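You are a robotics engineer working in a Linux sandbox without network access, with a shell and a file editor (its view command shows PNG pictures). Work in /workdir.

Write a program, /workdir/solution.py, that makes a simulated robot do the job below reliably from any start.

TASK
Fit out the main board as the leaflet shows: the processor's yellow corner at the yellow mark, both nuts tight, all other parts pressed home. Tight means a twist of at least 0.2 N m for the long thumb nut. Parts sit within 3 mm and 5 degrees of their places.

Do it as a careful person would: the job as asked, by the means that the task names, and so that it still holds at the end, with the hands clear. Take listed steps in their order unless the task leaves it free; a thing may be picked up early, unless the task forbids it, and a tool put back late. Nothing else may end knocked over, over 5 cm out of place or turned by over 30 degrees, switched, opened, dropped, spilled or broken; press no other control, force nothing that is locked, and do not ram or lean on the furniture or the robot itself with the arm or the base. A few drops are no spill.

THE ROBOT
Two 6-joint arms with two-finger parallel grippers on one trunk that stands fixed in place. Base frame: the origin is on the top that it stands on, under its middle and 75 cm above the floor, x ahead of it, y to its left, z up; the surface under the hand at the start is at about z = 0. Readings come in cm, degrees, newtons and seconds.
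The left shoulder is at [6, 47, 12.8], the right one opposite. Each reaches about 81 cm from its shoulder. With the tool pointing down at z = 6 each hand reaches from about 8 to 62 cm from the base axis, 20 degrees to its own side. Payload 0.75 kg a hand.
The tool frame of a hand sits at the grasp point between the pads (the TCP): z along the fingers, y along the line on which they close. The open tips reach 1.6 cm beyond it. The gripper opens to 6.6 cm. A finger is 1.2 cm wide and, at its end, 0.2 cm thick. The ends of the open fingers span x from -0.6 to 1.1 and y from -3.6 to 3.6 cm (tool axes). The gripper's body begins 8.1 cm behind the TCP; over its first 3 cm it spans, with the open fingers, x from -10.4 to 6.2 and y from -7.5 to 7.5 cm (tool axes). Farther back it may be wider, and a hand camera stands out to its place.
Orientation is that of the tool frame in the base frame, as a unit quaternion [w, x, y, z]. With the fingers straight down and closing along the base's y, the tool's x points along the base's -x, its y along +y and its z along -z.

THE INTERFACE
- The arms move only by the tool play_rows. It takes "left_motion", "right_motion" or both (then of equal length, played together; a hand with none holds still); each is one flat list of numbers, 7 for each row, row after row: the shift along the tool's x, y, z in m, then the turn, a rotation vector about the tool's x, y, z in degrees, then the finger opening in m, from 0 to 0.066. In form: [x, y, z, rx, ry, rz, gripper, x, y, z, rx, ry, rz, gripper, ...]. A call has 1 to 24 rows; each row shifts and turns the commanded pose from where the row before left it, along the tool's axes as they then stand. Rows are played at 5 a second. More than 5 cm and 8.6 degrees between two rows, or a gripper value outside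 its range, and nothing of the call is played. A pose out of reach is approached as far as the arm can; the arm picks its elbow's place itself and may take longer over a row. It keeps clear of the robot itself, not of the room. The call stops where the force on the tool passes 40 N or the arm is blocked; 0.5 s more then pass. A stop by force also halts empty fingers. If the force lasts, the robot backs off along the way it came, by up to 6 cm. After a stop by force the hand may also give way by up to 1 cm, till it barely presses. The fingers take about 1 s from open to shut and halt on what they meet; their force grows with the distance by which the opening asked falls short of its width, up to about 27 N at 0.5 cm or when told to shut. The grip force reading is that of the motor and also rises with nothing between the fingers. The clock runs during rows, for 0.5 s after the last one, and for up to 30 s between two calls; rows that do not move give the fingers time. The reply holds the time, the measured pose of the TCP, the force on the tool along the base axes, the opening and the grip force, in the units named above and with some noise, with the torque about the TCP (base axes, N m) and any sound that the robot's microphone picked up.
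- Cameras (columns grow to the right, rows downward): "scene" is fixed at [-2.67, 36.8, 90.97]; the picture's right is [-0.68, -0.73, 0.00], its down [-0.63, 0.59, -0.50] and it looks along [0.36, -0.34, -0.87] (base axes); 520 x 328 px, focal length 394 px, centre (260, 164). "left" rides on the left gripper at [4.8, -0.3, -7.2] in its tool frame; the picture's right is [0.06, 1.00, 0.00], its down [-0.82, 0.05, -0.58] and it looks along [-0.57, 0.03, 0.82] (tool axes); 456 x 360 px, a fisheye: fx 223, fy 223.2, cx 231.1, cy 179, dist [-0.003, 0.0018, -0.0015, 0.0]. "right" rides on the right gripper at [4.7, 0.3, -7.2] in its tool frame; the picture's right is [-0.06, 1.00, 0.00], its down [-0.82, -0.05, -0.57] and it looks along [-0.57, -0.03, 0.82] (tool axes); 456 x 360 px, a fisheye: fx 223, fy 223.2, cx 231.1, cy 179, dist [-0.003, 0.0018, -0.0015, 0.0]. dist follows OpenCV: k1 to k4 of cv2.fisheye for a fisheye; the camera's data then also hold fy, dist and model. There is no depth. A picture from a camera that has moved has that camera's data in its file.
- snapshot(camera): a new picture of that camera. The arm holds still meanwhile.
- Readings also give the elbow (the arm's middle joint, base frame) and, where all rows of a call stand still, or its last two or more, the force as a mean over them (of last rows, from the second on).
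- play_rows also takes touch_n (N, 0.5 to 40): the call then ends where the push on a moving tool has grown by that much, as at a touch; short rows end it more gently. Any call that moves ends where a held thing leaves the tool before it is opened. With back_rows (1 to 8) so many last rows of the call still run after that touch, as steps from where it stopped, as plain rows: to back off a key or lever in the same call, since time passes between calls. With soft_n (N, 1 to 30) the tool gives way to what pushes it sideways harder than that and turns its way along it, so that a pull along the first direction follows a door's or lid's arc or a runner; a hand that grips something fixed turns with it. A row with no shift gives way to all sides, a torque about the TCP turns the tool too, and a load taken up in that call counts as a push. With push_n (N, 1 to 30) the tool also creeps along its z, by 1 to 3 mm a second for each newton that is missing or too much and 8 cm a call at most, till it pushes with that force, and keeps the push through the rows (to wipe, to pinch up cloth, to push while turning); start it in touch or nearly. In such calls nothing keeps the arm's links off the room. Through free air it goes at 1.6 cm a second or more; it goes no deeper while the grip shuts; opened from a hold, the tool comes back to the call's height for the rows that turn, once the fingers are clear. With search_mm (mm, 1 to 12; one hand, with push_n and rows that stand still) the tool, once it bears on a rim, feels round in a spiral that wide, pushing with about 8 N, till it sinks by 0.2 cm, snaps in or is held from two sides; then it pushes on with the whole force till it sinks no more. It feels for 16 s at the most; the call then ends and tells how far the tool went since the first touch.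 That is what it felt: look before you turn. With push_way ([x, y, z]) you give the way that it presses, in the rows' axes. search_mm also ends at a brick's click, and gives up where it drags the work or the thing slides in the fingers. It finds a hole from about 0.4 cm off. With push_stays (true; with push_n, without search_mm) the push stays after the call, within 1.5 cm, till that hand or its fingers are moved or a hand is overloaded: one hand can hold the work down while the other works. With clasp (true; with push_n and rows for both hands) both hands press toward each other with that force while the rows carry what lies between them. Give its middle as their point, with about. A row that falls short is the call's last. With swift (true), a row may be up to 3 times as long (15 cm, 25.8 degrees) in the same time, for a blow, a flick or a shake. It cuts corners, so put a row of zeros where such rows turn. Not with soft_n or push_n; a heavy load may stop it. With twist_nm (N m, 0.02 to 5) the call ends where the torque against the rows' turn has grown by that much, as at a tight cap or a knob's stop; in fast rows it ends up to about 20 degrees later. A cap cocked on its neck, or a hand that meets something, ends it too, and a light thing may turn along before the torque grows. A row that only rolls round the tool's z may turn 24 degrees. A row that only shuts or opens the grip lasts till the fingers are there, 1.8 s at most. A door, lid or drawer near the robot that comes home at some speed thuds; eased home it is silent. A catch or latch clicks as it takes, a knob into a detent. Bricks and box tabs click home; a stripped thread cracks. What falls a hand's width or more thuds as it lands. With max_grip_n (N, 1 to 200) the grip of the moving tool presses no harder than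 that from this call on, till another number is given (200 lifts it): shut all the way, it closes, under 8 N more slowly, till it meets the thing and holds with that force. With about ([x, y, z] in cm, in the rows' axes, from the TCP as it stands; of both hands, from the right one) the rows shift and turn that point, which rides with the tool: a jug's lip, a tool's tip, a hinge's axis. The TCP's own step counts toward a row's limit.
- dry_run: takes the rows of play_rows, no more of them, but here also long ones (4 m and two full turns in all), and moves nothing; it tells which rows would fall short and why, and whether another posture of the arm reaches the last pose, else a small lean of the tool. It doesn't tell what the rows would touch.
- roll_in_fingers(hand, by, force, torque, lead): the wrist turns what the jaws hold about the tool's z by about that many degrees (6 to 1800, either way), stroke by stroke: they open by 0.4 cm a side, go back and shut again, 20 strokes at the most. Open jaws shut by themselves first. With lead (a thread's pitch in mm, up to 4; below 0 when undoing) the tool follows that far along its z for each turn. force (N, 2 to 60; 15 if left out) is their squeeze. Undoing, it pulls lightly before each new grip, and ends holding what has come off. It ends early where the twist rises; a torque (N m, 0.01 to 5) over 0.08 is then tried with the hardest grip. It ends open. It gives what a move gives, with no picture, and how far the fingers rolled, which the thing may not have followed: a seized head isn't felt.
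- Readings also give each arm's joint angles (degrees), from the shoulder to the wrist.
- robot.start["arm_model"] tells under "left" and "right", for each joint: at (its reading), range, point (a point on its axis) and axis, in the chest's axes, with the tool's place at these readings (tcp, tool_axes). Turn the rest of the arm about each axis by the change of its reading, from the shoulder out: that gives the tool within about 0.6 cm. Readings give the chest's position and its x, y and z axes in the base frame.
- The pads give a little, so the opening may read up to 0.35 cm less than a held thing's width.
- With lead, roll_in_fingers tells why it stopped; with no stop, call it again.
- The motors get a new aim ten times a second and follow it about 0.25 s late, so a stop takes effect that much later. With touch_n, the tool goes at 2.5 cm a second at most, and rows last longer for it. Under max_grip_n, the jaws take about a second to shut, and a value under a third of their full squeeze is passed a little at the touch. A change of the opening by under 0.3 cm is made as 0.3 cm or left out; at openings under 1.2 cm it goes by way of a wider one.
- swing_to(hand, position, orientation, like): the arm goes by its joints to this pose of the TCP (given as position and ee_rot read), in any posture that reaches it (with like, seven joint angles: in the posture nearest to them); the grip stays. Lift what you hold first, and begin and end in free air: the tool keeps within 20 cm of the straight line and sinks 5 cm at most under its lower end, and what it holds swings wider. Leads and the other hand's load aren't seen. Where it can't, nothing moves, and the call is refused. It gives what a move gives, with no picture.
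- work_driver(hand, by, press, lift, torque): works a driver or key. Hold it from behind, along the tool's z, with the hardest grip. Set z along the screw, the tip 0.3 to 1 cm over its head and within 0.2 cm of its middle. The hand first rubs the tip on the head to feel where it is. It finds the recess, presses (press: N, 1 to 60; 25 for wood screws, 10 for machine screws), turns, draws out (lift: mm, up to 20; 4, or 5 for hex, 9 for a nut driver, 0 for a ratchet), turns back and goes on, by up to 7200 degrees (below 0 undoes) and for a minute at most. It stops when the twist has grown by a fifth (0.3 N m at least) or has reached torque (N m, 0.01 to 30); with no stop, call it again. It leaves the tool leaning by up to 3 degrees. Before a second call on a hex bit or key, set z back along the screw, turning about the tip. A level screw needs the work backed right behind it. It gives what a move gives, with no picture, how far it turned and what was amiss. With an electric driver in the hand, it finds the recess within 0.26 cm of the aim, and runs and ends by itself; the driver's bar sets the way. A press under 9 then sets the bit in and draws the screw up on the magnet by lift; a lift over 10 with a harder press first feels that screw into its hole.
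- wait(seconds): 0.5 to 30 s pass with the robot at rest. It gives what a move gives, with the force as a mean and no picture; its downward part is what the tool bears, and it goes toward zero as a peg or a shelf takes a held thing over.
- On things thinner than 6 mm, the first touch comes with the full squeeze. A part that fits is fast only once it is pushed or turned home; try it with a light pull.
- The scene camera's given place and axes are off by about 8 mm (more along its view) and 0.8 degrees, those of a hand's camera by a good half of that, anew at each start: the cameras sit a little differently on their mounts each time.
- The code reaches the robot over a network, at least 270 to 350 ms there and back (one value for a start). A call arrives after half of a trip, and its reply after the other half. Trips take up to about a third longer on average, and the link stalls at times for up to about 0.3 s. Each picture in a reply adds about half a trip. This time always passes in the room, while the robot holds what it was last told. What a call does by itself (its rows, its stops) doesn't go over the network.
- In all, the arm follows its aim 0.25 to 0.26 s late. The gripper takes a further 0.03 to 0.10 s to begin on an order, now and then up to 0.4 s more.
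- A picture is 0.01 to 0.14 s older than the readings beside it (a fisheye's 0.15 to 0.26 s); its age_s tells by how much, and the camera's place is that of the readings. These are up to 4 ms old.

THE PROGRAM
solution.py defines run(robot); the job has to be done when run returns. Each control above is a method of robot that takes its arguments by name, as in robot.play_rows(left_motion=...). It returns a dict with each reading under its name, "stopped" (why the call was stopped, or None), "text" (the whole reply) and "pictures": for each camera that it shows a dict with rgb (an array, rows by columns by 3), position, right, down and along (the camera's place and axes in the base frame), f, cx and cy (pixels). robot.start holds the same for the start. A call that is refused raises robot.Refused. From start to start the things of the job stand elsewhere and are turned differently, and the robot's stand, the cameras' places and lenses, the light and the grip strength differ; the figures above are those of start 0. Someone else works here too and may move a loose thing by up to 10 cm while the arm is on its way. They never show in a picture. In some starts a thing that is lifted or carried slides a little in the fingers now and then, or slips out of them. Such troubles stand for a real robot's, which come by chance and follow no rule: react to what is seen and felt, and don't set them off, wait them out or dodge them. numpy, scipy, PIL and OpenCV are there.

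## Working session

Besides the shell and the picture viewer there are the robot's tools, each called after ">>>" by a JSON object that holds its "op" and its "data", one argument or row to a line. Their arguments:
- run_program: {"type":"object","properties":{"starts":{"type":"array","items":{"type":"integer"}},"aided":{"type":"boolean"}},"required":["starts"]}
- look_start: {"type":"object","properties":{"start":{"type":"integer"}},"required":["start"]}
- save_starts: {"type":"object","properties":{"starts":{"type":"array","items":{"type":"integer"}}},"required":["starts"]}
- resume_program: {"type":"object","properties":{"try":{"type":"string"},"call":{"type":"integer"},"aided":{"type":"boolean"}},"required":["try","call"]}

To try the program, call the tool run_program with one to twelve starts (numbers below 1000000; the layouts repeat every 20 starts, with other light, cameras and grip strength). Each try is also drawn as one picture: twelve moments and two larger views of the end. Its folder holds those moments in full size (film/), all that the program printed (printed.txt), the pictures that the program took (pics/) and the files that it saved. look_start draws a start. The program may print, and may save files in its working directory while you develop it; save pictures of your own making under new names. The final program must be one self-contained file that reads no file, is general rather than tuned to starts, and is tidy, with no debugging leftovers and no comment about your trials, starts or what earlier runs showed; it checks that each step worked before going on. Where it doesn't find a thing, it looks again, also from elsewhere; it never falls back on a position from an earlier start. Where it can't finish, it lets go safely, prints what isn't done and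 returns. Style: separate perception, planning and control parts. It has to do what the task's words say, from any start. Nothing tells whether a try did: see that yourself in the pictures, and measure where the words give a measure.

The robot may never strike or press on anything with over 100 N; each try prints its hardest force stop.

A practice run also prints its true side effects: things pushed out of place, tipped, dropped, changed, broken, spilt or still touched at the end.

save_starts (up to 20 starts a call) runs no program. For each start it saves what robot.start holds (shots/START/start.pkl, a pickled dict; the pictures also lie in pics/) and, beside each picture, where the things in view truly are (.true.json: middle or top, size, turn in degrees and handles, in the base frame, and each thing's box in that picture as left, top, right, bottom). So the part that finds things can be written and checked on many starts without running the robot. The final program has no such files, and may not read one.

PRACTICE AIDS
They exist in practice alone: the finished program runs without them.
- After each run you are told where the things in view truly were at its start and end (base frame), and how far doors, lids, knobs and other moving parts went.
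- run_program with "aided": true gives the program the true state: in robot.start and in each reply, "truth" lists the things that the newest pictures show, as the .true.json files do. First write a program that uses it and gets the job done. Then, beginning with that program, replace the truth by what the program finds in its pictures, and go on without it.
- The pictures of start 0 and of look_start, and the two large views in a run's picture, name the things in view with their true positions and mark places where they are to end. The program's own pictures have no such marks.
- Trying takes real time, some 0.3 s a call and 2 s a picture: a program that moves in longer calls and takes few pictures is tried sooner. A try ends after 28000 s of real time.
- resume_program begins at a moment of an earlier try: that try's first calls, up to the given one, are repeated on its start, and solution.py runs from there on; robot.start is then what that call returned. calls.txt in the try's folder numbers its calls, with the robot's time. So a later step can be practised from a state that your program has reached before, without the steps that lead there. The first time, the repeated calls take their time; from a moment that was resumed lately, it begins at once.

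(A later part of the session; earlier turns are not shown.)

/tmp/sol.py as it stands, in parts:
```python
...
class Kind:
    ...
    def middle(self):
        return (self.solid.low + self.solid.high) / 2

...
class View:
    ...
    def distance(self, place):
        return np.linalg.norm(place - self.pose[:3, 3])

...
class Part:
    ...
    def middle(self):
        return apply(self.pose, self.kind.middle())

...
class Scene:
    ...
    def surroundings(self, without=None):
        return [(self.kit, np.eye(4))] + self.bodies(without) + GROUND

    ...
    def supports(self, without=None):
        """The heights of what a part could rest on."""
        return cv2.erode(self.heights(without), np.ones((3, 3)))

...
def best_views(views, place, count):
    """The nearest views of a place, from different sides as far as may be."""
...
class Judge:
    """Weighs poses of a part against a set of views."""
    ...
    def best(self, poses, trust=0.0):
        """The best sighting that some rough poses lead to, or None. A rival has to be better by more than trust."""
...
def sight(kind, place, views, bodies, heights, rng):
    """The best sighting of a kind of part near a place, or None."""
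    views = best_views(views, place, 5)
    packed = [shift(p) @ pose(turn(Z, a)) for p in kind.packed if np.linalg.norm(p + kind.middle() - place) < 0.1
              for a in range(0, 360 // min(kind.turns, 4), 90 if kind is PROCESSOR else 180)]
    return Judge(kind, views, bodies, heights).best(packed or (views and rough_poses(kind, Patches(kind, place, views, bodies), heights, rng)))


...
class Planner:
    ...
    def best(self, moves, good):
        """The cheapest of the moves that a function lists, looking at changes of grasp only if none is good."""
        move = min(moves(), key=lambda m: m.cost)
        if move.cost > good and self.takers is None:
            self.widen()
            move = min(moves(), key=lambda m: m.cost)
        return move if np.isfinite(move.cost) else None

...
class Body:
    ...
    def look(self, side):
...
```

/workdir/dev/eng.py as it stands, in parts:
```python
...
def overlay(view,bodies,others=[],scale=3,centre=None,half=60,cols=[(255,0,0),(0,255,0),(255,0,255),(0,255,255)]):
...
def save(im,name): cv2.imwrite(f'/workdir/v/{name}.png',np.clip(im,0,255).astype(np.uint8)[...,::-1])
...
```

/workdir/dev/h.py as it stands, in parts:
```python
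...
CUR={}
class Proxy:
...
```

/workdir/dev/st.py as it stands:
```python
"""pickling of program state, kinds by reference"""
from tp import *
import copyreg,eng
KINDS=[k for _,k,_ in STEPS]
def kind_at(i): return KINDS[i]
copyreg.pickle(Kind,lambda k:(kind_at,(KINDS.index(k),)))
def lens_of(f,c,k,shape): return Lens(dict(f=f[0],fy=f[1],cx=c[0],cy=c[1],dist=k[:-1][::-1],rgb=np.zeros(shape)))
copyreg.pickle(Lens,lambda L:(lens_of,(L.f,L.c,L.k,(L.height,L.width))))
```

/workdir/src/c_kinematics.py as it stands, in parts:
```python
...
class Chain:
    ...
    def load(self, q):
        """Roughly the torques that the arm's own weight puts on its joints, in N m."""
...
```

```bash
cd /workdir; cat src/g_finding.py
```

```text
# ======================================================================================
# Perception: finding the parts
# ======================================================================================

SQUARE_TURNS = Rotation.create_group("O").as_matrix()


def sphere_points(count):
    z = 1 - (2 * np.arange(count) + 1) / count
    a = np.arange(count) * np.pi * (3 - np.sqrt(5))
    return np.c_[np.sqrt(1 - z * z) * np.cos(a), np.sqrt(1 - z * z) * np.sin(a), z]


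def facing(direction):
    """Two unit vectors across a direction."""
    right = unit(np.cross(direction, X if abs(direction[2]) > 0.9 else Z))
    return right, np.cross(direction, right)


def square(centre, axes, half, count):
    ticks = np.linspace(-half, half, count)
    return centre + ticks[:, None, None] * axes[0] + ticks[None, :, None] * axes[1]


class Looks:
    """How a kind of part looks from all sides: points of its skin about its middle, their colours, and the area."""

    WAYS = sphere_points(160)

    def __init__(self, kind):
        solid, middle = kind.solid, kind.middle()
        self.palette = np.unique([piece.colour for piece in solid.pieces], axis=0)
        self.radius = np.linalg.norm(solid.corners - middle, axis=1).max()
        points, colours, areas = [], [], []
        for way in self.WAYS:
            eye = middle + 30 * way
            rays = unit(square(middle, facing(way), self.radius, 56).reshape(-1, 3) - eye)
            hits = cast([(solid, np.eye(4))], eye, rays)
            on = np.flatnonzero(hits.body == 0)
            areas.append(len(on) * (2 * self.radius / 55) ** 2)
            on = on[(np.arange(110) * 0.618034 % 1 * len(on)).astype(int)]
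            points.append(eye + rays[on] * hits.depth[on, None] - middle)
            colours.append(np.abs(hits.colour[on, None] - self.palette).sum(2).argmin(1))
        self.points, self.colours, self.areas = np.array(points, np.float32), np.array(colours), np.array(areas)
        self.outline = np.vstack([solid.corners, solid.points[::max(1, len(solid.points) // 60)]]) - middle


looks_of = functools.cache(Looks)


def all_rests(kind):
    return (np.array(kind.rests)[:, None] @ kind.symmetries()).reshape(-1, 4, 4)[:, :3, :3]


def evidence(view, points, colours, bodies, slack):
    """For a grid of points: how much each colour explains the picture better than what is known to lie behind, from -1 to 1.

    Also tells which points are in sight, counting those up to slack behind a known body."""
    eye, pixels = view.pose[:3, 3], view.project(points)
    tints, (n, m) = Tints(view.sample(pixels)), points.shape[:2]
    hits = cast(bodies, eye, unit(points - eye).reshape(-1, 3))
    behind = np.pad(hits.colour.reshape(n, m, 3).astype(np.float32), ((1, 1), (1, 1), (0, 0)), "edge")
    usual = [tints.unlike(behind[i:i + n, j:j + m]) for i, j in ((1, 1), (0, 0), (0, 2), (2, 0), (2, 2))]
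    printed = np.where((behind[1:-1, 1:-1] == LAMINATE).all(-1), tints.unlike(WHITE, 0.45), 99)
    usual = np.minimum(np.min(usual + [printed], axis=0), 10)
    seen = view.shows(pixels) & (hits.depth.reshape(n, m) > np.linalg.norm(points - eye, axis=-1) - slack)
    errors = [np.minimum(tints.unlike(colour, 0.28), tints.unlike(np.minimum(1.15 * np.array(colour) + 55, 250), 0.85) + 1.5)
              for colour in colours]
    return (usual - np.minimum(errors, 11)) / 10 * seen, seen


class Chart:
    """Where, seen from above, the telltale colours of some kinds stand out in a set of views."""

    STEP = 4

    def __init__(self, scene, views, kinds):
        x, y = (CORNER[k] + CELL * np.arange(CELLS[k]) for k in (0, 1))
        inner = np.s_[np.searchsorted(x, -31):np.searchsorted(x, 25):self.STEP, np.searchsorted(y, -45):np.searchsorted(y, 45):self.STEP]
        ground = cv2.morphologyEx(scene.floor, cv2.MORPH_OPEN, np.ones((31, 31)))
        self.points = np.dstack([*np.meshgrid(x[inner[0]], y[inner[1]], indexing="ij"), ground[inner] + 0.9])
        bodies, total, weight = scene.surroundings(), 0, 0.3
        for view in views:
            maps, seen = evidence(view, self.points, [kind.tell for kind in kinds], bodies, 0.5)
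            offset = view.pose[:3, 3] - self.points
            near = 400 * offset[..., 2] ** 2 / np.linalg.norm(offset, axis=-1) ** 4 * seen
            total, weight = total + np.maximum(maps, -0.3) * near, weight + near
        clear = cv2.dilate(scene.clutter[inner], np.ones((7, 7))) < 0.5
        self.layers = dict(zip(kinds, (total / weight * clear).astype(np.float32)))

    def places(self, kind, bodies, count):
        """The likeliest places for a kind, leaving out what the bodies account for."""
        layer, radius = self.layers[kind].copy(), looks_of(kind).radius
        for solid, M in bodies:
            gap = solid.clearance(apply(inv(M), self.points.reshape(-1, 3))).reshape(layer.shape)
            layer[gap < 0.7] = 0
        size = np.sqrt(looks_of(kind).areas.mean()) / (self.STEP * CELL)
        score = cv2.GaussianBlur(layer, (0, 0), 0.35 * size) - 0.6 * np.maximum(cv2.GaussianBlur(layer, (0, 0), size), 0)
        while count and score.max() > 0:
            place, count = self.points[np.unravel_index(score.argmax(), score.shape)], count - 1
            score[np.linalg.norm(self.points - place, axis=-1) < 0.6 + 0.7 * radius] = -1
            yield place


def best_views(views, place, count):
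    """The nearest views of a place, from different sides as far as may be."""
    left = [view for view in views if view.shows(view.project(place + np.vstack([np.eye(3), -np.eye(3)]))).sum() > 3
            and view.distance(place) < 42]
    chosen = []

    def worth(view):
        offset = view.pose[:3, 3] - place
        apart = min([np.linalg.norm(unit(offset) - unit(other.pose[:3, 3] - place)) for other in chosen] + [0.6])
        return (0.4 + apart) / np.linalg.norm(offset) ** 1.5

    while left and len(chosen) < count:
        chosen.append(left.pop(int(np.argmax([worth(view) for view in left]))))
    return chosen


class Patches:
    """The evidence for a kind's colours round one place in several views, for scoring many poses at once."""

    SIZE = 72

    def __init__(self, kind, place, views, bodies):
        self.looks, self.place, self.patches = looks_of(kind), place, []
        self.half = 1.4 * self.looks.radius + 1.0
        for view in views:
            eye = view.pose[:3, 3]
            axes = facing(unit(place - eye))
            maps, _ = evidence(view, square(place, axes, self.half, self.SIZE), self.looks.palette, bodies, self.looks.radius)
            self.patches.append((eye, np.c_[axes[0], axes[1], unit(place - eye)], maps.astype(np.float32)))
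        self.weights = unit([1 / np.linalg.norm(place - eye) for eye, *_ in self.patches]) ** 2

    def score(self, R, middles):
        """The area that the pictures bear out, for arrays of rotations and middles."""
        looks, found = self.looks, 0
        for weight, (eye, axes, maps) in zip(self.weights, self.patches):
            way = (np.einsum("ni,nij->nj", eye - middles, R) @ looks.WAYS.T).argmax(1)
            local = looks.points[way] @ (np.swapaxes(R, 1, 2) @ axes).astype(np.float32) + ((middles - eye) @ axes)[:, None]
            scale = np.linalg.norm(self.place - eye) * (self.SIZE - 1) / (2 * self.half) / local[..., 2]
            i, j = (np.clip(local[..., k] * scale + self.SIZE / 2, 0, self.SIZE - 1).astype(np.int32) for k in (0, 1))
            found = found + weight * looks.areas[way] * maps[looks.colours[way], i, j].mean(1)
        return found


def distinct(kind, R, order, count, degrees):
    """The first few of the ordered rotations that differ from each other, however the part is turned about."""
    chosen, free = [], np.ones(len(R), bool)
    while free[order].any() and len(chosen) < count:
        chosen.append(order[free[order].argmax()])
        for S in kind.symmetries():
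            free &= np.einsum("nij,ij->n", R, R[chosen[-1]] @ S[:3, :3]) < 1 + 2 * np.cos(np.radians(degrees))
    return chosen


def rough_poses(kind, patches, heights, rng):
    """A few different poses near the patches' place that explain the colours best."""
    looks = patches.looks

    def judge(R, middles, settle):
        outline = looks.outline @ np.swapaxes(R, 1, 2) + middles[:, None]
        afloat = (outline[..., 2] - heights[cell_of(outline)]).min(1)
        middles[:, 2] -= afloat * settle
        afloat = afloat * (1 - settle)
        return patches.score(R, middles) - looks.areas.mean() * np.maximum(0.15 * (afloat - 0.1), -0.5 * (afloat + 0.1)).clip(0)

    count = 2400
    upright = np.vstack([SQUARE_TURNS[rng.integers(0, 24, count // 4)], rng.choice(all_rests(kind), 3 * count // 4)])
    R = about(2, rng.uniform(0, 2 * np.pi, count)) @ upright
    R[::2] = Rotation.from_rotvec(rng.normal(0, 0.3, (count // 2, 3))).as_matrix() @ R[::2]
    middles = patches.place + rng.normal(0, 0.12 * looks.radius + 0.1, (count, 3))
    scores = judge(R, middles, np.ones(count))
    for keep, size in ((24, 1.0), (24, 0.8), (16, 0.6), (16, 0.45), (10, 0.35), (10, 0.25), (6, 0.18), (6, 0.12)):
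        chosen, tries = distinct(kind, R, np.argsort(-scores), keep, 25), 700 // keep
        R, middles = np.repeat(R[chosen], tries, 0), np.repeat(middles[chosen], tries, 0)
        change = rng.normal(0, size, (len(R), 6)) * (rng.random((len(R), 6)) < 0.6) * (np.arange(len(R)) % tries > 0)[:, None]
        R = Rotation.from_rotvec(0.2 * change[:, 3:]).as_matrix() @ R
        middles = middles + (0.1 * looks.radius + 0.1) * change[:, :3]
        scores = judge(R, middles, (np.arange(len(R)) % 2).astype(float))
    chosen = [k for k in distinct(kind, R, np.argsort(-scores), 6, 25) if scores[k] > 0.7 * scores.max() > 0]
    return [pose(R[k], middles[k] - R[k] @ kind.middle()) for k in chosen]


class Canvas:
    """What a view shows round one place, to be compared with drawings of the known bodies."""

    TONES = OPPONENT / np.array([[9.0], [6], [7]])

    def __init__(self, view, place, half, bodies):
        self.eye, pixel = view.pose[:3, 3], view.distance(place) / view.lens.f[0]
        self.count = int(np.clip(2.4 * half / pixel, 32, 72))
        self.step = 2 * half / (self.count - 1)
        points = square(place, facing(unit(place - self.eye)), half, self.count)
        pixels, self.rays = view.project(points), unit(points - self.eye).reshape(-1, 3)
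        soft = cv2.GaussianBlur(view.rgb, (0, 0), max(0.3, 0.6 * self.step / pixel))
        self.free = view.shows(pixels).ravel()
        self.seen = view.sample(pixels, soft).reshape(-1, 3)[self.free] @ self.TONES.T
        self.blur, self.behind = np.hypot(1.1 * pixel, 0.6 * self.step), cast(bodies, self.eye, self.rays)

    def soften(self, layers, cm):
        layers = layers.reshape(self.count, self.count, -1).astype(np.float32)
        return cv2.GaussianBlur(layers, (0, 0), cm / self.step).reshape(len(self.rays), -1)

    def drawing(self, hits, own):
        """The picture to expect with a part on the own pixels, and the ways in which light, shade and sheen may change it, and how far."""
        colour = np.where(own[:, None], hits.colour, self.behind.colour)
        normal = np.where(own[:, None], hits.normal, self.behind.normal)
        tone, ramps = colour @ self.TONES.T, np.indices((self.count,) * 2).reshape(2, -1) / self.count - 0.5
        shades = [self.soften(own, cm)[:, 0] for cm in (0.2, 0.55)]
        ways = [tone * (~own * k)[:, None] for k in (*ramps, *shades, normal[:, 2] - 1)]
        extents, surfaces = [0.3, 0.3, 0.8, 0.8, 0.3], colour @ [1, 256, 65536] * np.where(own, -1, 1)
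        for surface in np.unique(surfaces):
            on = surfaces == surface
            if on.sum() > 5:
                slants = (normal - normal[on].mean(0)).T if surface < 0 else []
                ways += [on[:, None] * self.TONES.sum(1)] + [tone * (on * k)[:, None] for k in (1, *slants)]
                extents += [25, 0.3] + [0.35] * len(slants)
        layers = self.soften(np.stack([tone * (0.7 + 0.3 * normal[:, 2:3])] + ways, 2), self.blur).reshape(len(own), 3, -1)[self.free]
        return layers[..., 0], layers[..., 1:], np.array(extents)

    def misfits(self, hits, own):
        """How far each pixel is from the drawing in the light that fits best, and how unlikely that light is."""
        expected, ways, extents = self.drawing(hits, own)
        sizes = np.abs(ways).sum(1)
        stiffness = (0.3 * (sizes > 0.01 * sizes.max(0)).sum(0) + 1) / extents ** 2
        rest, errors = self.seen - expected, np.zeros(len(expected))
        for _ in range(3):
            weighted = (ways / (1 + errors / 4)[:, None, None]).reshape(-1, len(extents))
            light = np.linalg.solve(weighted.T @ ways.reshape(weighted.shape) + np.diag(stiffness), weighted.T @ rest.ravel())
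            errors = ((rest - ways @ light) ** 2).sum(1)
        return 4 * np.log1p(errors / 4), stiffness @ light ** 2

    def explained(self, solid, M):
        """The share of the misfit at its place that goes away when a solid is drawn in, and the area of the solid in sight."""
        hits = cast([(solid, M)], self.eye, self.rays)
        own = (hits.body == 0) & (hits.depth < self.behind.depth + 0.4)
        if own[self.free].sum() < 10:
            return 0.0, 0.0
        near = self.soften(own, 0.25)[self.free, 0] > 0.05
        before, after = (errors[near].sum() + cost for errors, cost in (self.misfits(hits, on) for on in (own & False, own)))
        return max(1 - after / before, -0.5), own[self.free].sum() * self.step ** 2


def likeness(kind, M, views, bodies):
    """How much better the views are explained with a part in a pose than without it, up to 1."""
    middle = apply(M, kind.middle())
    shares, areas = np.transpose([Canvas(view, middle, looks_of(kind).radius + 0.8, bodies).explained(kind.solid, M) for view in views])
    weights = areas / np.square([view.distance(middle) for view in views])
    return shares @ weights / (weights.sum() + 1e-9)


@dataclass
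class Sighting:
    """A pose that a part may have, and how well its edges and its looks bear it out, each up to 1.

    lead: by how much it beats the poses that it could be mistaken for."""
    kind: Kind
    pose: np.ndarray
    edges: float = 0.0
    likeness: float = 0.0
    resting: bool = False
    lead: float = 0.0

    def middle(self):
        return apply(self.pose, self.kind.middle())

    def merit(self):
        return self.edges + self.likeness + 0.05 * self.resting

    def clear(self):
        return self.merit() > 1.1 and self.lead > 0.1


def settled(kind, M, heights):
    """The nearest pose in which the part rests on the level ground under it, and the information that resting gives."""
    up, ups = M[2, :3], all_rests(kind)[:, 2]
    free = [Z]
    if kind.rolls():
        ups[:, :2] = np.linalg.norm(ups[:, :2], axis=1, keepdims=True) * unit(up[:2])
        free += [unit(M[:3, 2] * [1, 1, 0])] if abs(up[2]) < 0.9 else []
    R, middle = between(M[:3, :3] @ ups[(ups @ up).argmax()], Z) @ M[:3, :3], apply(M, kind.middle())
    outline = looks_of(kind).outline @ R.T + middle
    middle[2] += np.median(heights[cell_of(outline)]) - outline[:, 2].min()
    information = spread([0.3, 0.3, 0.03], 0.7)
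    information[3:, 3:] *= np.eye(3) - 0.995 * np.transpose(free) @ free
    return pose(R, middle - R @ kind.middle()), information


def rivals(kind, M):
    """The other poses in which the bulk of the part would take up the same room."""
    bulk = max(kind.solid.pieces, key=lambda piece: np.ptp(piece.corners, axis=0).prod())
    size = np.ptp(bulk.corners, axis=0)
    R = SQUARE_TURNS[(np.abs(np.abs(SQUARE_TURNS) @ size - size) < 0.25).all(1)]
    return [M @ pose(R[k], bulk.centre - R[k] @ bulk.centre) for k in distinct(kind, R, np.argsort(-np.trace(R, 0, 1, 2)), 8, 25)[1:]]


class Judge:
    """Weighs poses of a part against a set of views."""

    def __init__(self, kind, views, bodies, heights):
        self.kind, self.views, self.bodies, self.heights = kind, views, bodies, heights

    def refine(self, M, information, reaches):
        """Fits a pose to the edges; one that floats or sinks into its ground is worth less."""
        fit = fit_pose(self.views, self.kind.solid, M, self.bodies, spread(0.3, 8) if information is None else information, reaches)
        outline = apply(fit.pose, looks_of(self.kind).outline + self.kind.middle())
        gaps = outline[:, 2] - self.heights[cell_of(outline)]
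        worth = 0.5 if np.quantile(gaps, 0.1) < -0.3 else 0.8 if gaps.min() > 0.6 else 1
        return Sighting(self.kind, fit.pose, worth * fit.match, resting=information is not None)

    def ranked(self, poses, reaches, least=0.0):
        """What the poses lead to, left free or made to rest, the best first."""
        found = [self.refine(*start, reaches) for M in poses for start in ((M, None), settled(self.kind, M, self.heights))]
        found = sorted(found, key=lambda sighting: -sighting.edges)
        found = [sighting for sighting in found[:5] if sighting.edges >= max(found[0].edges - 0.2, least)]
        for sighting in found:
            sighting.likeness = likeness(self.kind, sighting.pose, self.views[:3], self.bodies)
        return sorted(found, key=lambda sighting: -sighting.merit())

    def best(self, poses, trust=0.0):
        """The best sighting that some rough poses lead to, or None. A rival has to be better by more than trust."""
        found = self.ranked(poses, (5, 4, 3, 2, 2)) if self.views else []
        if not found or found[0].merit() < 0.5:
            return found[0] if found else None
        found += self.ranked([sighting.pose for sighting in found[:2]], (4, 3, 2, 2))
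        best = max(found, key=Sighting.merit)
        found += self.ranked(rivals(self.kind, best.pose), (5, 4, 3, 2, 2), best.edges - 0.35)
        best = max(found, key=lambda sighting: sighting.merit() + trust * (sighting is best))
        best.lead = best.merit() + trust - max([s.merit() for s in found if self.kind.askew(s.pose, best.pose) > 50] + [0])
        return best


def sight(kind, place, views, bodies, heights, rng):
    """The best sighting of a kind of part near a place, or None."""
    views = best_views(views, place, 5)
    packed = [shift(p) @ pose(turn(Z, a)) for p in kind.packed if np.linalg.norm(p + kind.middle() - place) < 0.1
              for a in range(0, 360 // min(kind.turns, 4), 90 if kind is PROCESSOR else 180)]
    return Judge(kind, views, bodies, heights).best(packed or (views and rough_poses(kind, Patches(kind, place, views, bodies), heights, rng)))


def overlaps(sighting, bodies):
    inner = 0.8 * (sighting.kind.solid.points - sighting.kind.middle()) + sighting.kind.middle()
    return any((solid.clearance(apply(inv(M) @ sighting.pose, inner)) < 0).mean() > 0.15 for solid, M in bodies)


def sightings(scene, part, chart, views, rng):
    """Sightings of a part: at its hints, at the places made for it, and where the chart shows its colour."""
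    kind, known = part.kind, scene.bodies()
    bodies, heights = scene.surroundings(), scene.supports()
    for M in part.hints.values():
        yield Judge(kind, best_views(views, apply(M, kind.middle()), 5), bodies, heights).best([M])
    for place in itertools.chain([p + kind.middle() for p in kind.packed], chart.places(kind, known, 5)):
        yield sight(kind, place, views, bodies, heights, rng)


def find_parts(scene, parts, views, rng, least=0.75, shunned=()):
    """Places those of the parts that the views show with the least merit; big ones first, as they hide others.

    For the rest, it notes where to look closer. Sightings at the shunned places count for less."""
    missing = sorted(parts, key=lambda part: -looks_of(part.kind).areas.mean())
    chart = Chart(scene, views, list({part.kind: None for part in missing}))
    for part in missing:
        best, top = None, 0.4
        for found in filter(None, sightings(scene, part, chart, views, rng)):
            merit = found.merit() * 0.75 ** sum(np.linalg.norm(ghost - found.middle()) < 0.7 for ghost in (*part.ghosts, *shunned))
            if merit > top and not overlaps(found, scene.bodies()):
                best, top = found, merit
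            if top > 1.25 and best.clear():
                break
        if best:
            part.place = best.middle()
        if top > least:
            part.pose, part.views = best.pose, best_views(views, part.place, 4)
            part.sure = best.clear() and sum(view.distance(part.place) < 32 for view in part.views) > 1
            part.alarms *= "last" in part.hints and np.linalg.norm(part.hints["last"][:3, 3] - part.pose[:3, 3]) < 0.5
```

```bash
cd /workdir/dev; cat > t58.py <<'E'
import os,sys; os.chdir('/tmp'); sys.path.insert(0,'/workdir/dev')
from h import *
import glob
def load2(run,cp):
    d=glob.glob(f'/workdir/runs/{run}')[0]
    W,n,x=pickle.load(open(f'{d}/cp_{cp}.pkl','rb')); CUR['W']=W; W.robot=Proxy.__new__(Proxy); W.robot.n=0
    return W,pickle.load(open(d+'/views.pkl','rb'))
if __name__=='__main__':
    W,views=load2('029_start34',0); c=np.array([4,16.2,1.9])
    vs=best_views(views,c,4); print([ (v.located,v.gain.round(2),round(v.distance(c))) for v in vs])
    top=np.hstack([np.clip(look(v,c,4,300),0,255) for v in vs]); 
    v=vs[0]; full=np.hstack([np.clip(v.rgb,0,255),np.clip(v.rgb*v.gain,0,255),np.zeros((360,288,3))])
    save(np.vstack([top,full]),'a')
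    print([(n[:6],p.pose is not None,bool(p.sure)) for (n,_,_),p in zip(STEPS,W.scene.parts)])
E
python3 t58.py
```

```text
[(True, array([0.89, 0.91, 0.94], dtype=float32), 25), (True, array([0.99, 0.99, 1.  ], dtype=float32), 33), (True, array([0.94, 0.93, 0.94], dtype=float32), 26), (True, array([0.94, 0.97, 1.01], dtype=float32), 32)]
[('proces', True, True), ('beeper', True, True), ('chipse', False, False), ('teal m', True, True), ('purple', True, True), ('orange', True, True), ('white ', True, True), ('first ', True, True), ('second', True, True), ('heat s', True, False), ('first ', True, False), ('second', True, False), ('fan', True, False), ('first ', True, False), ('second', True, True), ('red ca', True, True), ('green ', True, True)]
```

View /workdir/v/a.png

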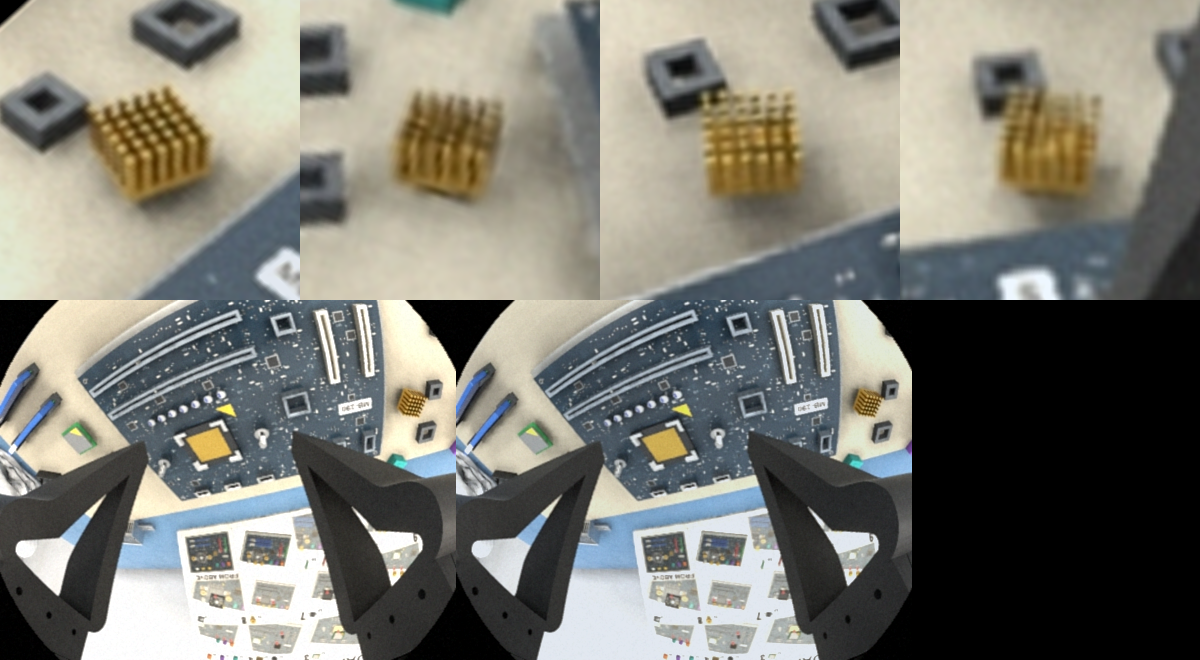

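```bash
cd /workdir/dev; cat > /tmp/x.py <<'E'
import sys; sys.path.insert(0,'/workdir/dev')
from t58 import *
W,views=load2('029_start34',0); S=W.scene
for (n,k,_),p in zip(STEPS,S.parts):
    if p.pose is not None:
        vs=best_views(views,p.middle(),5); f=Judge(k,vs,S.surroundings(p),S.supports(p)).best([p.pose])
        print(n,p.middle().round(1),p.sure,'e %.2f l %.2f lead %.2f'%(f.edges,f.likeness,f.lead),[int(v.located) for v in vs])
print([int(v.located) for v in views])
c=np.array([4,16.2,1.9]); k=STEPS[2][1]
for p in S.parts[10:12]: p.pose=None
f=sight(k,c,views,S.surroundings(),S.supports(),W.rng); print(f.middle(),f.edges,f.likeness,f.lead)
for c in ([1.3,-18.4,1.8],[5.6,-20.9,1.8]):
    f=sight(NUT,np.array(c),views,S.surroundings(),S.supports(),W.rng); print(f.middle(),f.edges,f.likeness,f.lead)
ims=[overlay(v,[(KIT,np.eye(4))],[],1) for v in views[10:18]]
save(np.vstack([np.hstack(ims[:4]),np.hstack(ims[4:])]),'a')
E
python3 /tmp/x.py
```

```text
processor [ -3.7 -19.7   1.9] True e 0.40 l 0.30 lead 0.08 [0, 0, 1, 1, 0]
beeper [18.4 18.6  0.7] True e 0.82 l 0.66 lead 0.41 [1, 1, 1, 1, 1]
teal module [13.7 15.7  1.5] True e 0.91 l 0.73 lead 0.42 [1, 1, 1, 1, 1]
purple module [13.9 27.8  1.5] True e 0.91 l 0.78 lead 0.44 [1, 1, 1, 1, 1]
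orange module [-0.2 30.2  1.5] True e 0.91 l 0.75 lead 0.46 [1, 1, 1, 1, 1]
white plug [-20.2  19.2   0.6] True e 0.71 l 0.72 lead 0.23 [1, 1, 1]
first yellow plug [-25.8  -1.    0.6] True e 0.77 l 0.42 lead 0.24 [0, 1, 1]
second yellow plug [-15.5  11.1   1.4] True e 0.72 l 0.34 lead 0.31 [1, 1, 1]
heat sink [ 16.6 -29.3   1.5] False e 0.50 l 0.59 lead 0.28 [0, 0]
first nut [  5.6 -20.1   1.8] False e 0.44 l 0.39 lead 0.71 [0, 0, 0, 0, 1]
second nut [ 4.2 17.   1.7] False e 0.38 l 0.45 lead 0.06 [1, 1, 1, 1, 0]
fan [  0.3 -33.3   1.5] False e 0.44 l 0.63 lead 0.06 [0, 0, 0, 1, 1]
first memory module [ -9.7 -23.9   2.6] False e 0.48 l 0.34 lead 0.22 [0, 0, 0, 1, 0]
second memory module [-14.1 -24.9   2.7] True e 0.44 l 0.33 lead 0.33 [1, 0, 0, 0, 0]
red card [ 7.  27.5  3.7] True e 0.68 l 0.64 lead 0.27 [1, 1, 1, 1, 1]
green card [ 7.  33.   3.6] True e 0.67 l 0.58 lead 0.28 [1, 1, 1]
[1, 1, 1, 1, 1, 1, 1, 1, 1, 1, 1, 1, 0, 0, 0, 0, 1, 0]
[ 4.02  16.257  1.847] 0.559784427641834 0.5964111525077498 0.3086402581880283
[  1.206 -17.812   1.983] 0.35646108836467655 0.370900561155174 0.6010302325390662
[  5.622 -20.014   1.774] 0.43343770556766703 0.39088736372594857 0.7143502023371585
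```

View /workdir/v/a.png

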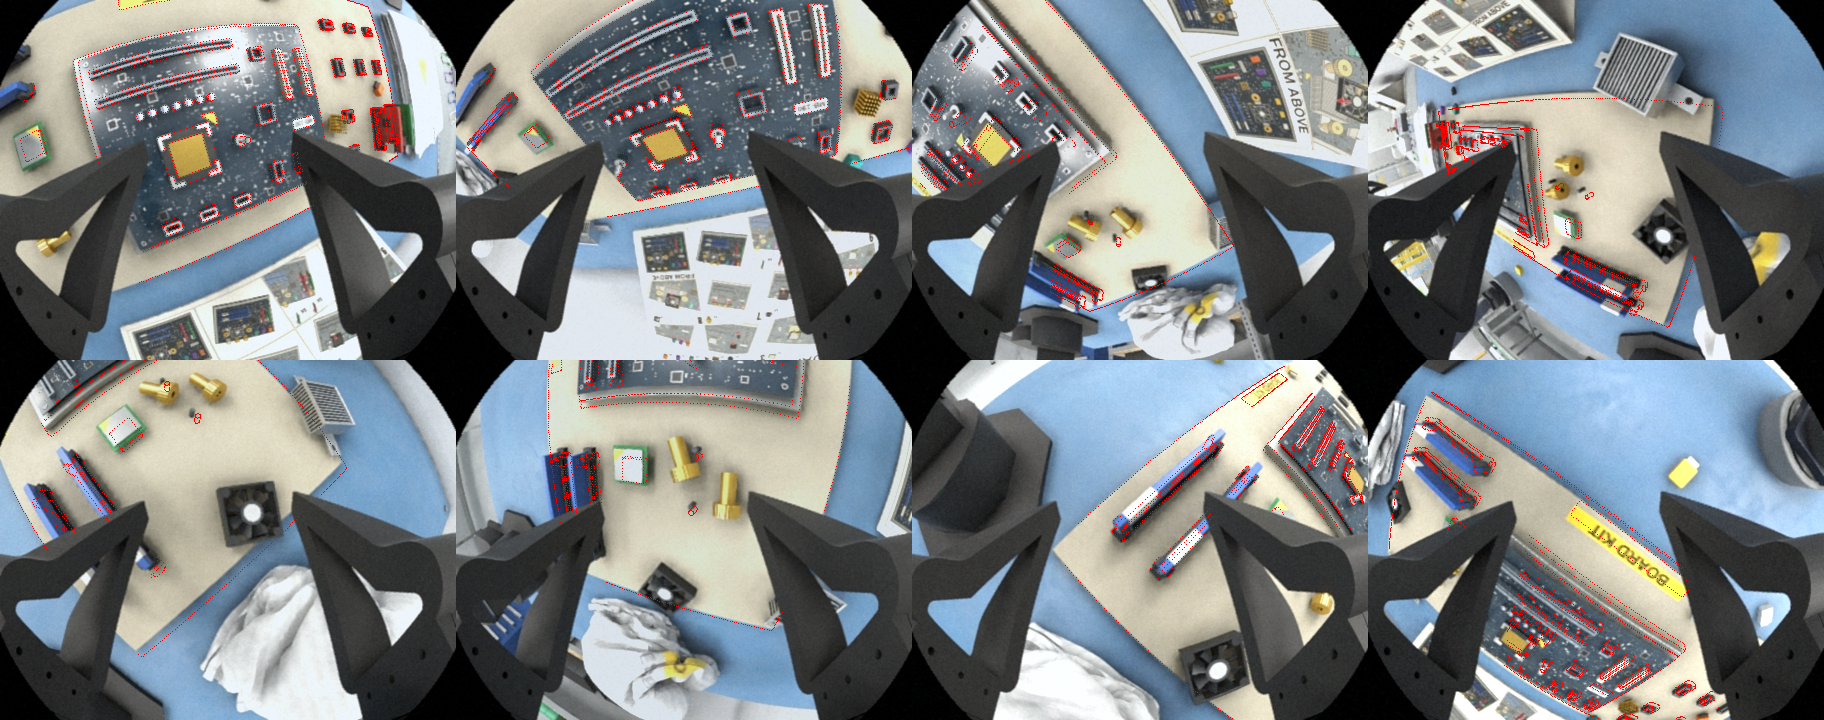

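```bash
cd /workdir; sed -n 1,30p src/e_calibration.py; sed -n 54,250p src/e_calibration.py
```

```text
# ======================================================================================
# Perception: where the hands and their cameras truly are
# ======================================================================================


class Calibration:
    """Maps motor readings to true poses in the kit's frame, and learns that map from pictures.

    Its numbers are the base's place, then for each arm the joints' offsets, their give under load and
    the error of the camera's mount."""

    ARM = np.r_[np.radians([1.0, 0.8, 0.8, 2, 2, 2]), np.radians([0.001, 0.06, 0.12, 0.5, 0.5, 0.01]),
                [0.4] * 3, np.radians([0.5] * 3)]
    SIGMA = np.r_[3, 3, 0.1, np.radians([0.05, 0.05, 3]), ARM, ARM]
    UNMODELLED = np.linalg.inv(spread(0.04, 0.12))

    def __init__(self, chains, mounts):
        self.chains, self.mounts = chains, mounts
        self.stand = np.eye(4)
        self.x = np.zeros(len(self.SIGMA))
        self.covariance = np.diag(self.SIGMA ** 2)
        self.records = []

    def _terms(self, side, x):
        x = self.x if x is None else x
        own = x[6:].reshape(2, -1)[SIDES.index(side)]
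        return nudge(self.stand, x[:6]), own[:6], own[6:12], own[12:]

    def base(self):
        return self._terms(SIDES[0], None)[0]

    def _slopes(self, predict):
        """Poses predicted from the present numbers, and how they change with each number."""
        now = predict(self.x)
        slopes = np.zeros(now.shape[:-2] + (6, len(self.x)))
        for k, step in enumerate(np.diag(self.SIGMA) * 1e-3):
            moved = predict(self.x + step)
            W = moved[..., :3, :3] @ np.swapaxes(now[..., :3, :3], -1, -2)
            slopes[..., :3, k] = (moved[..., :3, 3] - now[..., :3, 3]) / step[k]
            slopes[..., 3:, k] = W[..., [2, 0, 1], [1, 2, 0]] / step[k]
        return now, slopes

    def doubt(self, side, q):
        """Covariance of the camera's predicted pose."""
        J = self._slopes(lambda x: self.camera(side, q, x))[1]
        return J @ self.covariance @ J.T + self.UNMODELLED

    def learn(self, side, q, M, information):
        """Takes in a camera pose seen at readings q, or with q None a camera's pose on its tool."""
        floor = self.UNMODELLED if q is not None else np.linalg.inv(spread(0.02, 0.1))
        self.records.append((side, q, M, np.linalg.solve(np.eye(6) + information @ floor, information)))
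        groups = [[r for r in self.records if r[0] == s and (r[1] is None) == fixed] for s in SIDES for fixed in (0, 1)]
        groups = [g for g in groups if g]

        def predict(x):
            return np.concatenate([np.tile(self.mount(g[0][0], x), (len(g), 1, 1)) if g[0][1] is None
                                   else self.camera(g[0][0], np.array([r[1] for r in g]), x) for g in groups])

        for _ in range(2):
            H, b = np.diag(self.SIGMA ** -2), -self.x / self.SIGMA ** 2
            for (_, _, seen, W), predicted, J in zip(sum(groups, []), *self._slopes(predict)):
                error = difference(seen, predicted)
                if seen is not M:
                    W = W / (1 + error @ W @ error / 15)
                H, b = H + J.T @ W @ J, b + J.T @ W @ error
            self.covariance = np.linalg.inv(H)
            self.x = self.x + self.covariance @ b


def plan_view(view, centre, half, cell, height):
    """The picture as seen from above on a level plane, and where it is valid; rows run along x."""
    ticks = np.arange(-half, half + cell / 2, cell)
    points = np.dstack(np.meshgrid(ticks + centre[0], ticks + centre[1], [height], indexing="ij"))
    pixels = view.project(points)
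    return view.sample(pixels), view.shows(pixels), points


def find_kit(view):
    """Rough pose of the kit in the frame of the view's pose, by matching the board's look from above."""
    cell = 0.4
    image, valid, points = plan_view(view, view.pose[:2, 3], 44, cell, BOARD_TOP)
    red = np.log(image[..., 0] + 20)
    valid = valid.astype(np.float32)
    local = cv2.GaussianBlur(red * valid, (0, 0), 12) / (cv2.GaussianBlur(valid, (0, 0), 12) + 1e-3)
    red = np.clip(red - local, -0.5, 0.5) * valid
    ticks = np.arange(-45, 46) * cell
    eye = np.array([0, 0, 500.0])
    floor = np.dstack(np.meshgrid(ticks, ticks, [BOARD_TOP], indexing="ij")).reshape(-1, 3)
    look = np.log(cast([(KIT, np.eye(4))] + GROUND, eye, unit(floor - eye)).colour[:, 0] + 20).reshape(91, 91)
    near = ((np.abs(floor[:, 0]) < 12) & (np.abs(floor[:, 1]) < 15)).reshape(91, 91)
    look = ((look - cv2.GaussianBlur(look, (0, 0), 12)) * near).astype(np.float32)
    found = []
    for yaw in range(0, 360, 3):
        turned = cv2.warpAffine(look, cv2.getRotationMatrix2D((45, 45), yaw, 1), (91, 91))
        _, score, _, (j, i) = cv2.minMaxLoc(cv2.matchTemplate(red, turned, cv2.TM_CCORR))
        found.append((score, yaw, points[i + 45, j + 45] * [1, 1, 0]))
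    _, yaw, place = max(found, key=lambda f: f[0])
    return [pose(turn(Z, yaw + flip), place) for flip in (0, 180)]


def best_shifts(view, solid, M, edges, radius, count):
    """The shifts in the picture, up to radius pixels, at which the model's edges match best."""
    keep = np.linspace(0, len(edges.index) - 1, min(len(edges.index), 500)).astype(int)
    _, pixels, normals = edge_frames(view, solid, M, edges.index[keep])
    stride = max(1.0, radius / 12)
    smooth = cv2.GaussianBlur(view.rgb, (0, 0), 0.8 * stride)
    shifts = np.dstack(np.meshgrid(*[np.arange(-12, 13) * stride] * 2)).reshape(-1, 2)
    shifts = shifts[np.linalg.norm(shifts, axis=1) <= radius]
    places = pixels[:, None] + shifts
    change = view.sample(places + stride * normals[:, None], smooth) - view.sample(places - stride * normals[:, None], smooth)
    rise = np.einsum("nsc,nc->ns", change, unit(edges.contrast[keep]) @ OPPONENT)
    score = (np.tanh(rise / (0.5 * np.linalg.norm(edges.contrast[keep], axis=1))[:, None]) * view.shows(places)).sum(0)
    best = []
    for _ in range(count):
        best.append(shifts[score.argmax()])
        score[np.linalg.norm(shifts - best[-1], axis=1) < 3 * stride] = -1e9
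    return best


def locate_camera(view, solid, covariance, others):
    """Fits the camera's pose to the edges of a solid at the origin, starting from the view's pose and its covariance."""
    guess, eye = view.pose, np.eye(4)
    lever = np.eye(6)
    lever[:3, 3:] = np.cross(guess[:3, 3], np.eye(3)).T
    information = np.linalg.inv(lever @ covariance @ lever.T)
    blur = view.lens.f[0] * np.sqrt(np.trace(covariance[:3, :3]) / guess[2, 3] ** 2 + np.trace(covariance[3:, 3:]))
    starts, reaches = [eye], (4, 2.5, 2)
    if blur > 5:
        edges = visible_edges(view, solid, eye, others)
        if len(edges.index) < 50:
            return Fit(guess, np.zeros((6, 6)), 0, 0.0)
        middle = view.project(solid.points[edges.index].mean(0))
        starts = [shift(guess[:3, 3]) @ pose(between(view.rays(middle), view.rays(middle + s))) @ shift(-guess[:3, 3])
                  for s in best_shifts(view, solid, eye, edges, min(2.5 * blur, 45), 2)]
        reaches = (14, 10, 10, 7, 7, 5, 4, 3, 2, 2) if blur > 12 else (7, 5, 4, 3, 2, 2)
    best = None
    for start in starts:
        fit = fit_pose([view], solid, start, others, information, reaches, prior=eye)
        if best is None or fit.support > best.support:
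            best = fit
        if best.support > 0.6:
            break
    return Fit(inv(best.pose) @ guess, lever.T @ best.information @ lever, best.count, best.support)


def read_pose(reply, side):
    w, x, y, z = reply[side + "_ee_rot"]
    return pose(Rotation.from_quat([x, y, z, w]).as_matrix(), reply[side + "_position"])


def read_camera(picture):
    axes = np.c_[picture["right"], picture["down"], picture["along"]]
    return pose(Rotation.from_matrix(axes).as_matrix(), picture["position"])


class Eyes:
    """Turns the hands' pictures into views with true poses and even colours, and keeps the calibration up to date."""

    def __init__(self, start, chains):
        pictures = start["pictures"]
        self.lenses = {side: Lens(pictures[side]) for side in SIDES}
        mounts = {side: inv(read_pose(start, side)) @ read_camera(pictures[side]) for side in SIDES}
        self.calibration = Calibration(chains, mounts)
        self.gains = {side: np.ones(3) for side in SIDES}
        self.trims = {side: np.eye(4) for side in SIDES}

    def readings(self, side, picture):
        return self.calibration.chains[side].inverse(read_camera(picture) @ inv(self.calibration.mounts[side]))

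    def see_fingers(self, side, picture, opening):
        """Learns from the sight of the empty fingers how the camera sits on the hand."""
        lens = self.lenses[side]
        view = View(np.array(picture["rgb"], np.uint8), lens, self.calibration.mount(side), lens.usable)
        fit = locate_camera(view, Solid(finger_pieces(opening, FINGER[:2]), 0.1), np.linalg.inv(spread(0.3, 0.5)), [])
        if fit.support > 0.45:
            self.calibration.learn(side, None, fit.pose, fit.information)

    def raw_view(self, side, picture, opening):
        lens, mount = self.lenses[side], self.calibration.mount(side)
        coarse = lens.grid[::2, ::2]
        hits = cast([(Solid(finger_pieces(opening), 100), np.eye(4))], mount[:3, 3], coarse.reshape(-1, 3) @ mount[:3, :3].T)
        fingers = cv2.resize((hits.body == 0).reshape(coarse.shape[:2]).astype(np.uint8), (lens.width, lens.height))
        free = lens.usable & (cv2.dilate(fingers, np.ones((7, 7))) == 0)
        return View(np.array(picture["rgb"], np.uint8), lens, self.calibration.camera(side, self.readings(side, picture)), free)

    def find_stand(self, side, picture, opening):
        """Looks for the kit with nothing known of its place; tells whether it was found."""
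        calibration, found = self.calibration, []
        calibration.stand = np.eye(4)
        for kit in find_kit(self.raw_view(side, picture, opening)):
            calibration.stand = inv(kit)
            view = self.raw_view(side, picture, opening)
            found.append((locate_camera(view, KIT, calibration.doubt(side, self.readings(side, picture)), GROUND), inv(kit)))
        fit, calibration.stand = max(found, key=lambda f: f[0].support)
        return fit.support > 0.5 and fit.count > 300

    def board_shift(self, side, picture, opening, bodies):
        """How the board has been pushed about on its mat, if a picture shows that it has."""
        view = self.raw_view(side, picture, opening)
        if view.distance(BOARD_TOP * Z) > 24:
            return None
        stay, move = (fit_pose([view], BOARD, np.eye(4), bodies + GROUND, spread([cm, cm, 0.02], [0.05, 0.05, 4 * cm]), reaches)
                      for cm, reaches in ((0.003, (2,)), (0.2, (10, 8, 6, 4, 3, 2, 2))))
        if move.count > 420 and move.support > max(stay.support + 0.1, 0.5):
            return pose(turn(Z, np.degrees(rotvec(move.pose)[2])), move.pose[:3, 3] * [1, 1, 0])
        return None

    def develop(self, side, picture, opening, kit, bodies, learn=True):
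        """The view that a picture gives; bodies are the parts that may hide the kit."""
        calibration, q = self.calibration, self.readings(side, picture)
        view = self.raw_view(side, picture, opening)
        fit = locate_camera(view, kit, calibration.doubt(side, q), bodies + GROUND)
        view.located = fit.support > 0.45 and fit.count > 150
        if view.located:
            if learn:
                calibration.learn(side, q, fit.pose, fit.information)
            model, W = calibration.camera(side, q), np.linalg.inv(calibration.doubt(side, q))
            view.pose = nudge(model, np.linalg.solve(W + fit.information, fit.information @ difference(fit.pose, model)))
        self.trims[side] = view.pose @ inv(calibration.camera(side, q))
        self.balance(side, view, [(kit, np.eye(4))] + bodies + GROUND)
        return view

    def balance(self, side, view, bodies):
        """Scales the picture's colours so that mat, table and board have their known ones."""
        rays, seen = view.lens.grid[::7, ::7][view.free[::7, ::7]], view.rgb[::7, ::7][view.free[::7, ::7]]
        rays = rays @ view.pose[:3, :3].T
        hits = cast(bodies, view.pose[:3, 3], rays)
```

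```bash
cd /workdir; ls runs/029_start34/pics | head -12; cat runs/029_start34/pics/$(ls runs/029_start34/pics | sed -n 7p) | head -c 700; echo; cat dev/show.py | head -30; sed -n 95,174p src/d_camera.py
```

```text
000_left.json
000_left.png
000_right.json
000_right.png
000_scene.json
000_scene.png
006_left.json
006_left.png
008_left.json
008_left.png
011_left.json
011_left.png
{"position": [31.25, 7.68, 27.17], "right": [-0.0563, 0.9983, 0.0156], "down": [0.9376, 0.0475, 0.3443], "along": [0.3429, 0.034, -0.9387], "f": 223.0, "cx": 231.1, "cy": 179.0, "fy": 223.2, "dist": [-0.003, 0.0018, -0.0015, 0.0], "model": "fisheye", "age_s": 0.188}
import numpy as np, cv2, pickle
def load(run): return pickle.load(open(f'/workdir/runs/{run}/log.pkl','rb'))
def snaps(log): return [e for e in log if e[0]=='snap']
def grid(ims,cols,name,scale=1,labels=None,interp=cv2.INTER_CUBIC):
    ims=[cv2.resize(np.ascontiguousarray(i),None,fx=scale,fy=scale,interpolation=interp) if scale!=1 else np.ascontiguousarray(i).copy() for i in ims]
    h=max(i.shape[0] for i in ims); w=max(i.shape[1] for i in ims); rows=-(-len(ims)//cols)
    M=np.zeros((rows*h,cols*w,3),np.uint8)
    for k,i in enumerate(ims):
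        if i.ndim==2: i=np.dstack([i]*3)
        i=np.clip(i,0,255).astype(np.uint8).copy()
        cv2.putText(i,str(labels[k] if labels else k),(3,13),0,0.45,(255,0,0),1)
        M[k//cols*h:k//cols*h+i.shape[0],k%cols*w:k%cols*w+i.shape[1]]=i
    cv2.imwrite(f'/workdir/v/{name}.png',M[...,::-1])
def lookat(c,X,half=2.0,n=240,up=(0,0,1),interp=cv2.INTER_CUBIC):
    """virtual pinhole crop around X"""
    X=np.asarray(X,float); a=X-c.M[:3,3]; a/=np.linalg.norm(a); u=np.array(up,float)
    if abs(a@u)>0.97: u=np.array([1.,0,0])
    r=np.cross(a,u); r/=np.linalg.norm(r); d=np.cross(a,r); g=np.linspace(-half,half,n)
    P=X+g[None,:,None]*r+g[:,None,None]*d; uv=c.proj(P).astype(np.float32)
    return cv2.remap(c.rgb,uv[...,0],uv[...,1],interp)
    depth, own = hits.depth.reshape(2, n), hits.body.reshape(2, n) == 0
    slack = np.where(solid.smooth[index], 0.05, 0.025) * distance
    seen = (own & (np.abs(depth - distance) < slack)).any(0) & (depth > distance - slack).all(0)
    colours = shaded(hits) @ OPPONENT.T
    contrast = colours[n:] - colours[:n]
    seen &= np.linalg.norm(contrast, axis=1) > 10
    return Edges(index[seen], contrast[seen], ~own.all(0)[seen])


def measure_edges(view, solid, M, edges, reach):
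    """Looks up to reach pixels across each edge point for the expected change of colour.

    Returns the points, how their offsets change with their world positions, the offsets found and their weights."""
    points, pixels, normals = edge_frames(view, solid, M, edges.index)
    if not len(points):
        return points, points, np.zeros(0), np.zeros(0)
    steps = np.arange(-reach - 1.5, reach + 1.51, 0.5)
    lines = pixels[:, None] + steps[:, None] * normals[:, None]
    along = normals[:, None, ::-1] * [-1, 1]
    strip = sum(view.sample(lines + s * along) for s in (-1, 0, 1)) / 3
    level = np.einsum("nsc,nc->ns", strip, unit(edges.contrast) @ OPPONENT)
    rise = level[:, 3:] + level[:, 2:-1] - level[:, 1:-2] - level[:, :-3]
    rise = (rise[:, 1:] + rise[:, :-1]) / 4
    free = view.shows(lines)
    before, middle, after = rise[:, :-2], rise[:, 1:-1], rise[:, 2:]
    expected = np.linalg.norm(edges.contrast, axis=1)
    strength = np.minimum(middle / (0.4 * expected[:, None] + 4), 1 + middle / 1e3)
    peaks = np.where((middle >= before) & (middle > after) & free[:, :-6] & free[:, 6:], strength, 0)
    best = (peaks * np.exp(-0.7 * (steps[3:-3] / reach) ** 2)).argmax(1)
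    rows = np.arange(len(best))
    a, b, c = before[rows, best], middle[rows, best], after[rows, best]
    offsets = steps[3:-3][best] + 0.25 * np.clip((a - c) / np.minimum(a - 2 * b + c, -1e-6), -1, 1)
    weights = np.where(peaks[rows, best] > 0.2, peaks[rows, best], 0) * np.minimum(b / 25, 1)
    gradient = np.stack([((view.project(points + 0.01 * e) - pixels) * normals).sum(1) / 0.01 for e in (X, Y, Z)], 1)
    return points, gradient, offsets, weights


def robust_step(J, offsets, weights, scale, information, error):
    """Gauss-Newton step that mostly ignores offsets beyond scale, drawn toward error by the given information.

    Returns the step and the information that the offsets hold."""
    step = np.zeros(J.shape[1])
    for s in (3 * scale, 2 * scale, scale, scale):
        w = weights / (1 + ((offsets - J @ step) / s) ** 2) ** 2 / max(scale, 0.7) ** 2
        H = J.T @ (J * w[:, None])
        step = np.linalg.solve(H + information, J.T @ (w * offsets) + information @ error)
    return step, H


def spread(cm, degrees):
    """Information matrix of a pose that is known to so many cm and degrees."""
    return np.diag(1 / np.r_[np.broadcast_to(cm, 3), np.radians(np.broadcast_to(degrees, 3))] ** 2)


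@dataclass
class Fit:
    """A fitted pose, its information matrix, the number of the model's edge points and the share that the pictures bear out.

    match: the like share with the outline counting most, which suits small things."""
    pose: np.ndarray
    information: np.ndarray
    count: int
    support: float
    match: float = 0.0


def fit_pose(views, solid, M, others, information, reaches=(6, 4, 3, 2, 2), prior=None):
    """Refines the pose M of a solid, which stands among the other bodies, from its edges in the views."""
    prior, drawn = M if prior is None else prior, None
    for reach in reaches:
        if drawn is None or angle(inv(drawn) @ M) > 3 or np.linalg.norm(drawn[:3, 3] - M[:3, 3]) > 0.3:
            drawn, edges = M, [visible_edges(view, solid, M, others) for view in views]
        found = [measure_edges(view, solid, M, e, reach) for view, e in zip(views, edges)]
        points, gradient, offsets, weights = (np.concatenate(column) for column in zip(*found))
        J = np.hstack([gradient, np.cross(points - M[:3, 3], gradient)])
        step, H = robust_step(J, offsets, weights, 0.35 * reach, information, difference(prior, M))
        M = nudge(M, step)
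    met, outer = weights * (np.abs(offsets - J @ step) < 1), np.concatenate([e.outer for e in edges])
    say = np.where(outer, 1, min(1, 0.5 * (outer.sum() + 1) / ((~outer).sum() + 1)))
    return Fit(M, H, len(met), np.minimum(2 * met, 1).sum() / max(len(met), 10), say @ np.minimum(4 * met, 1) / max(say.sum(), 10))
```

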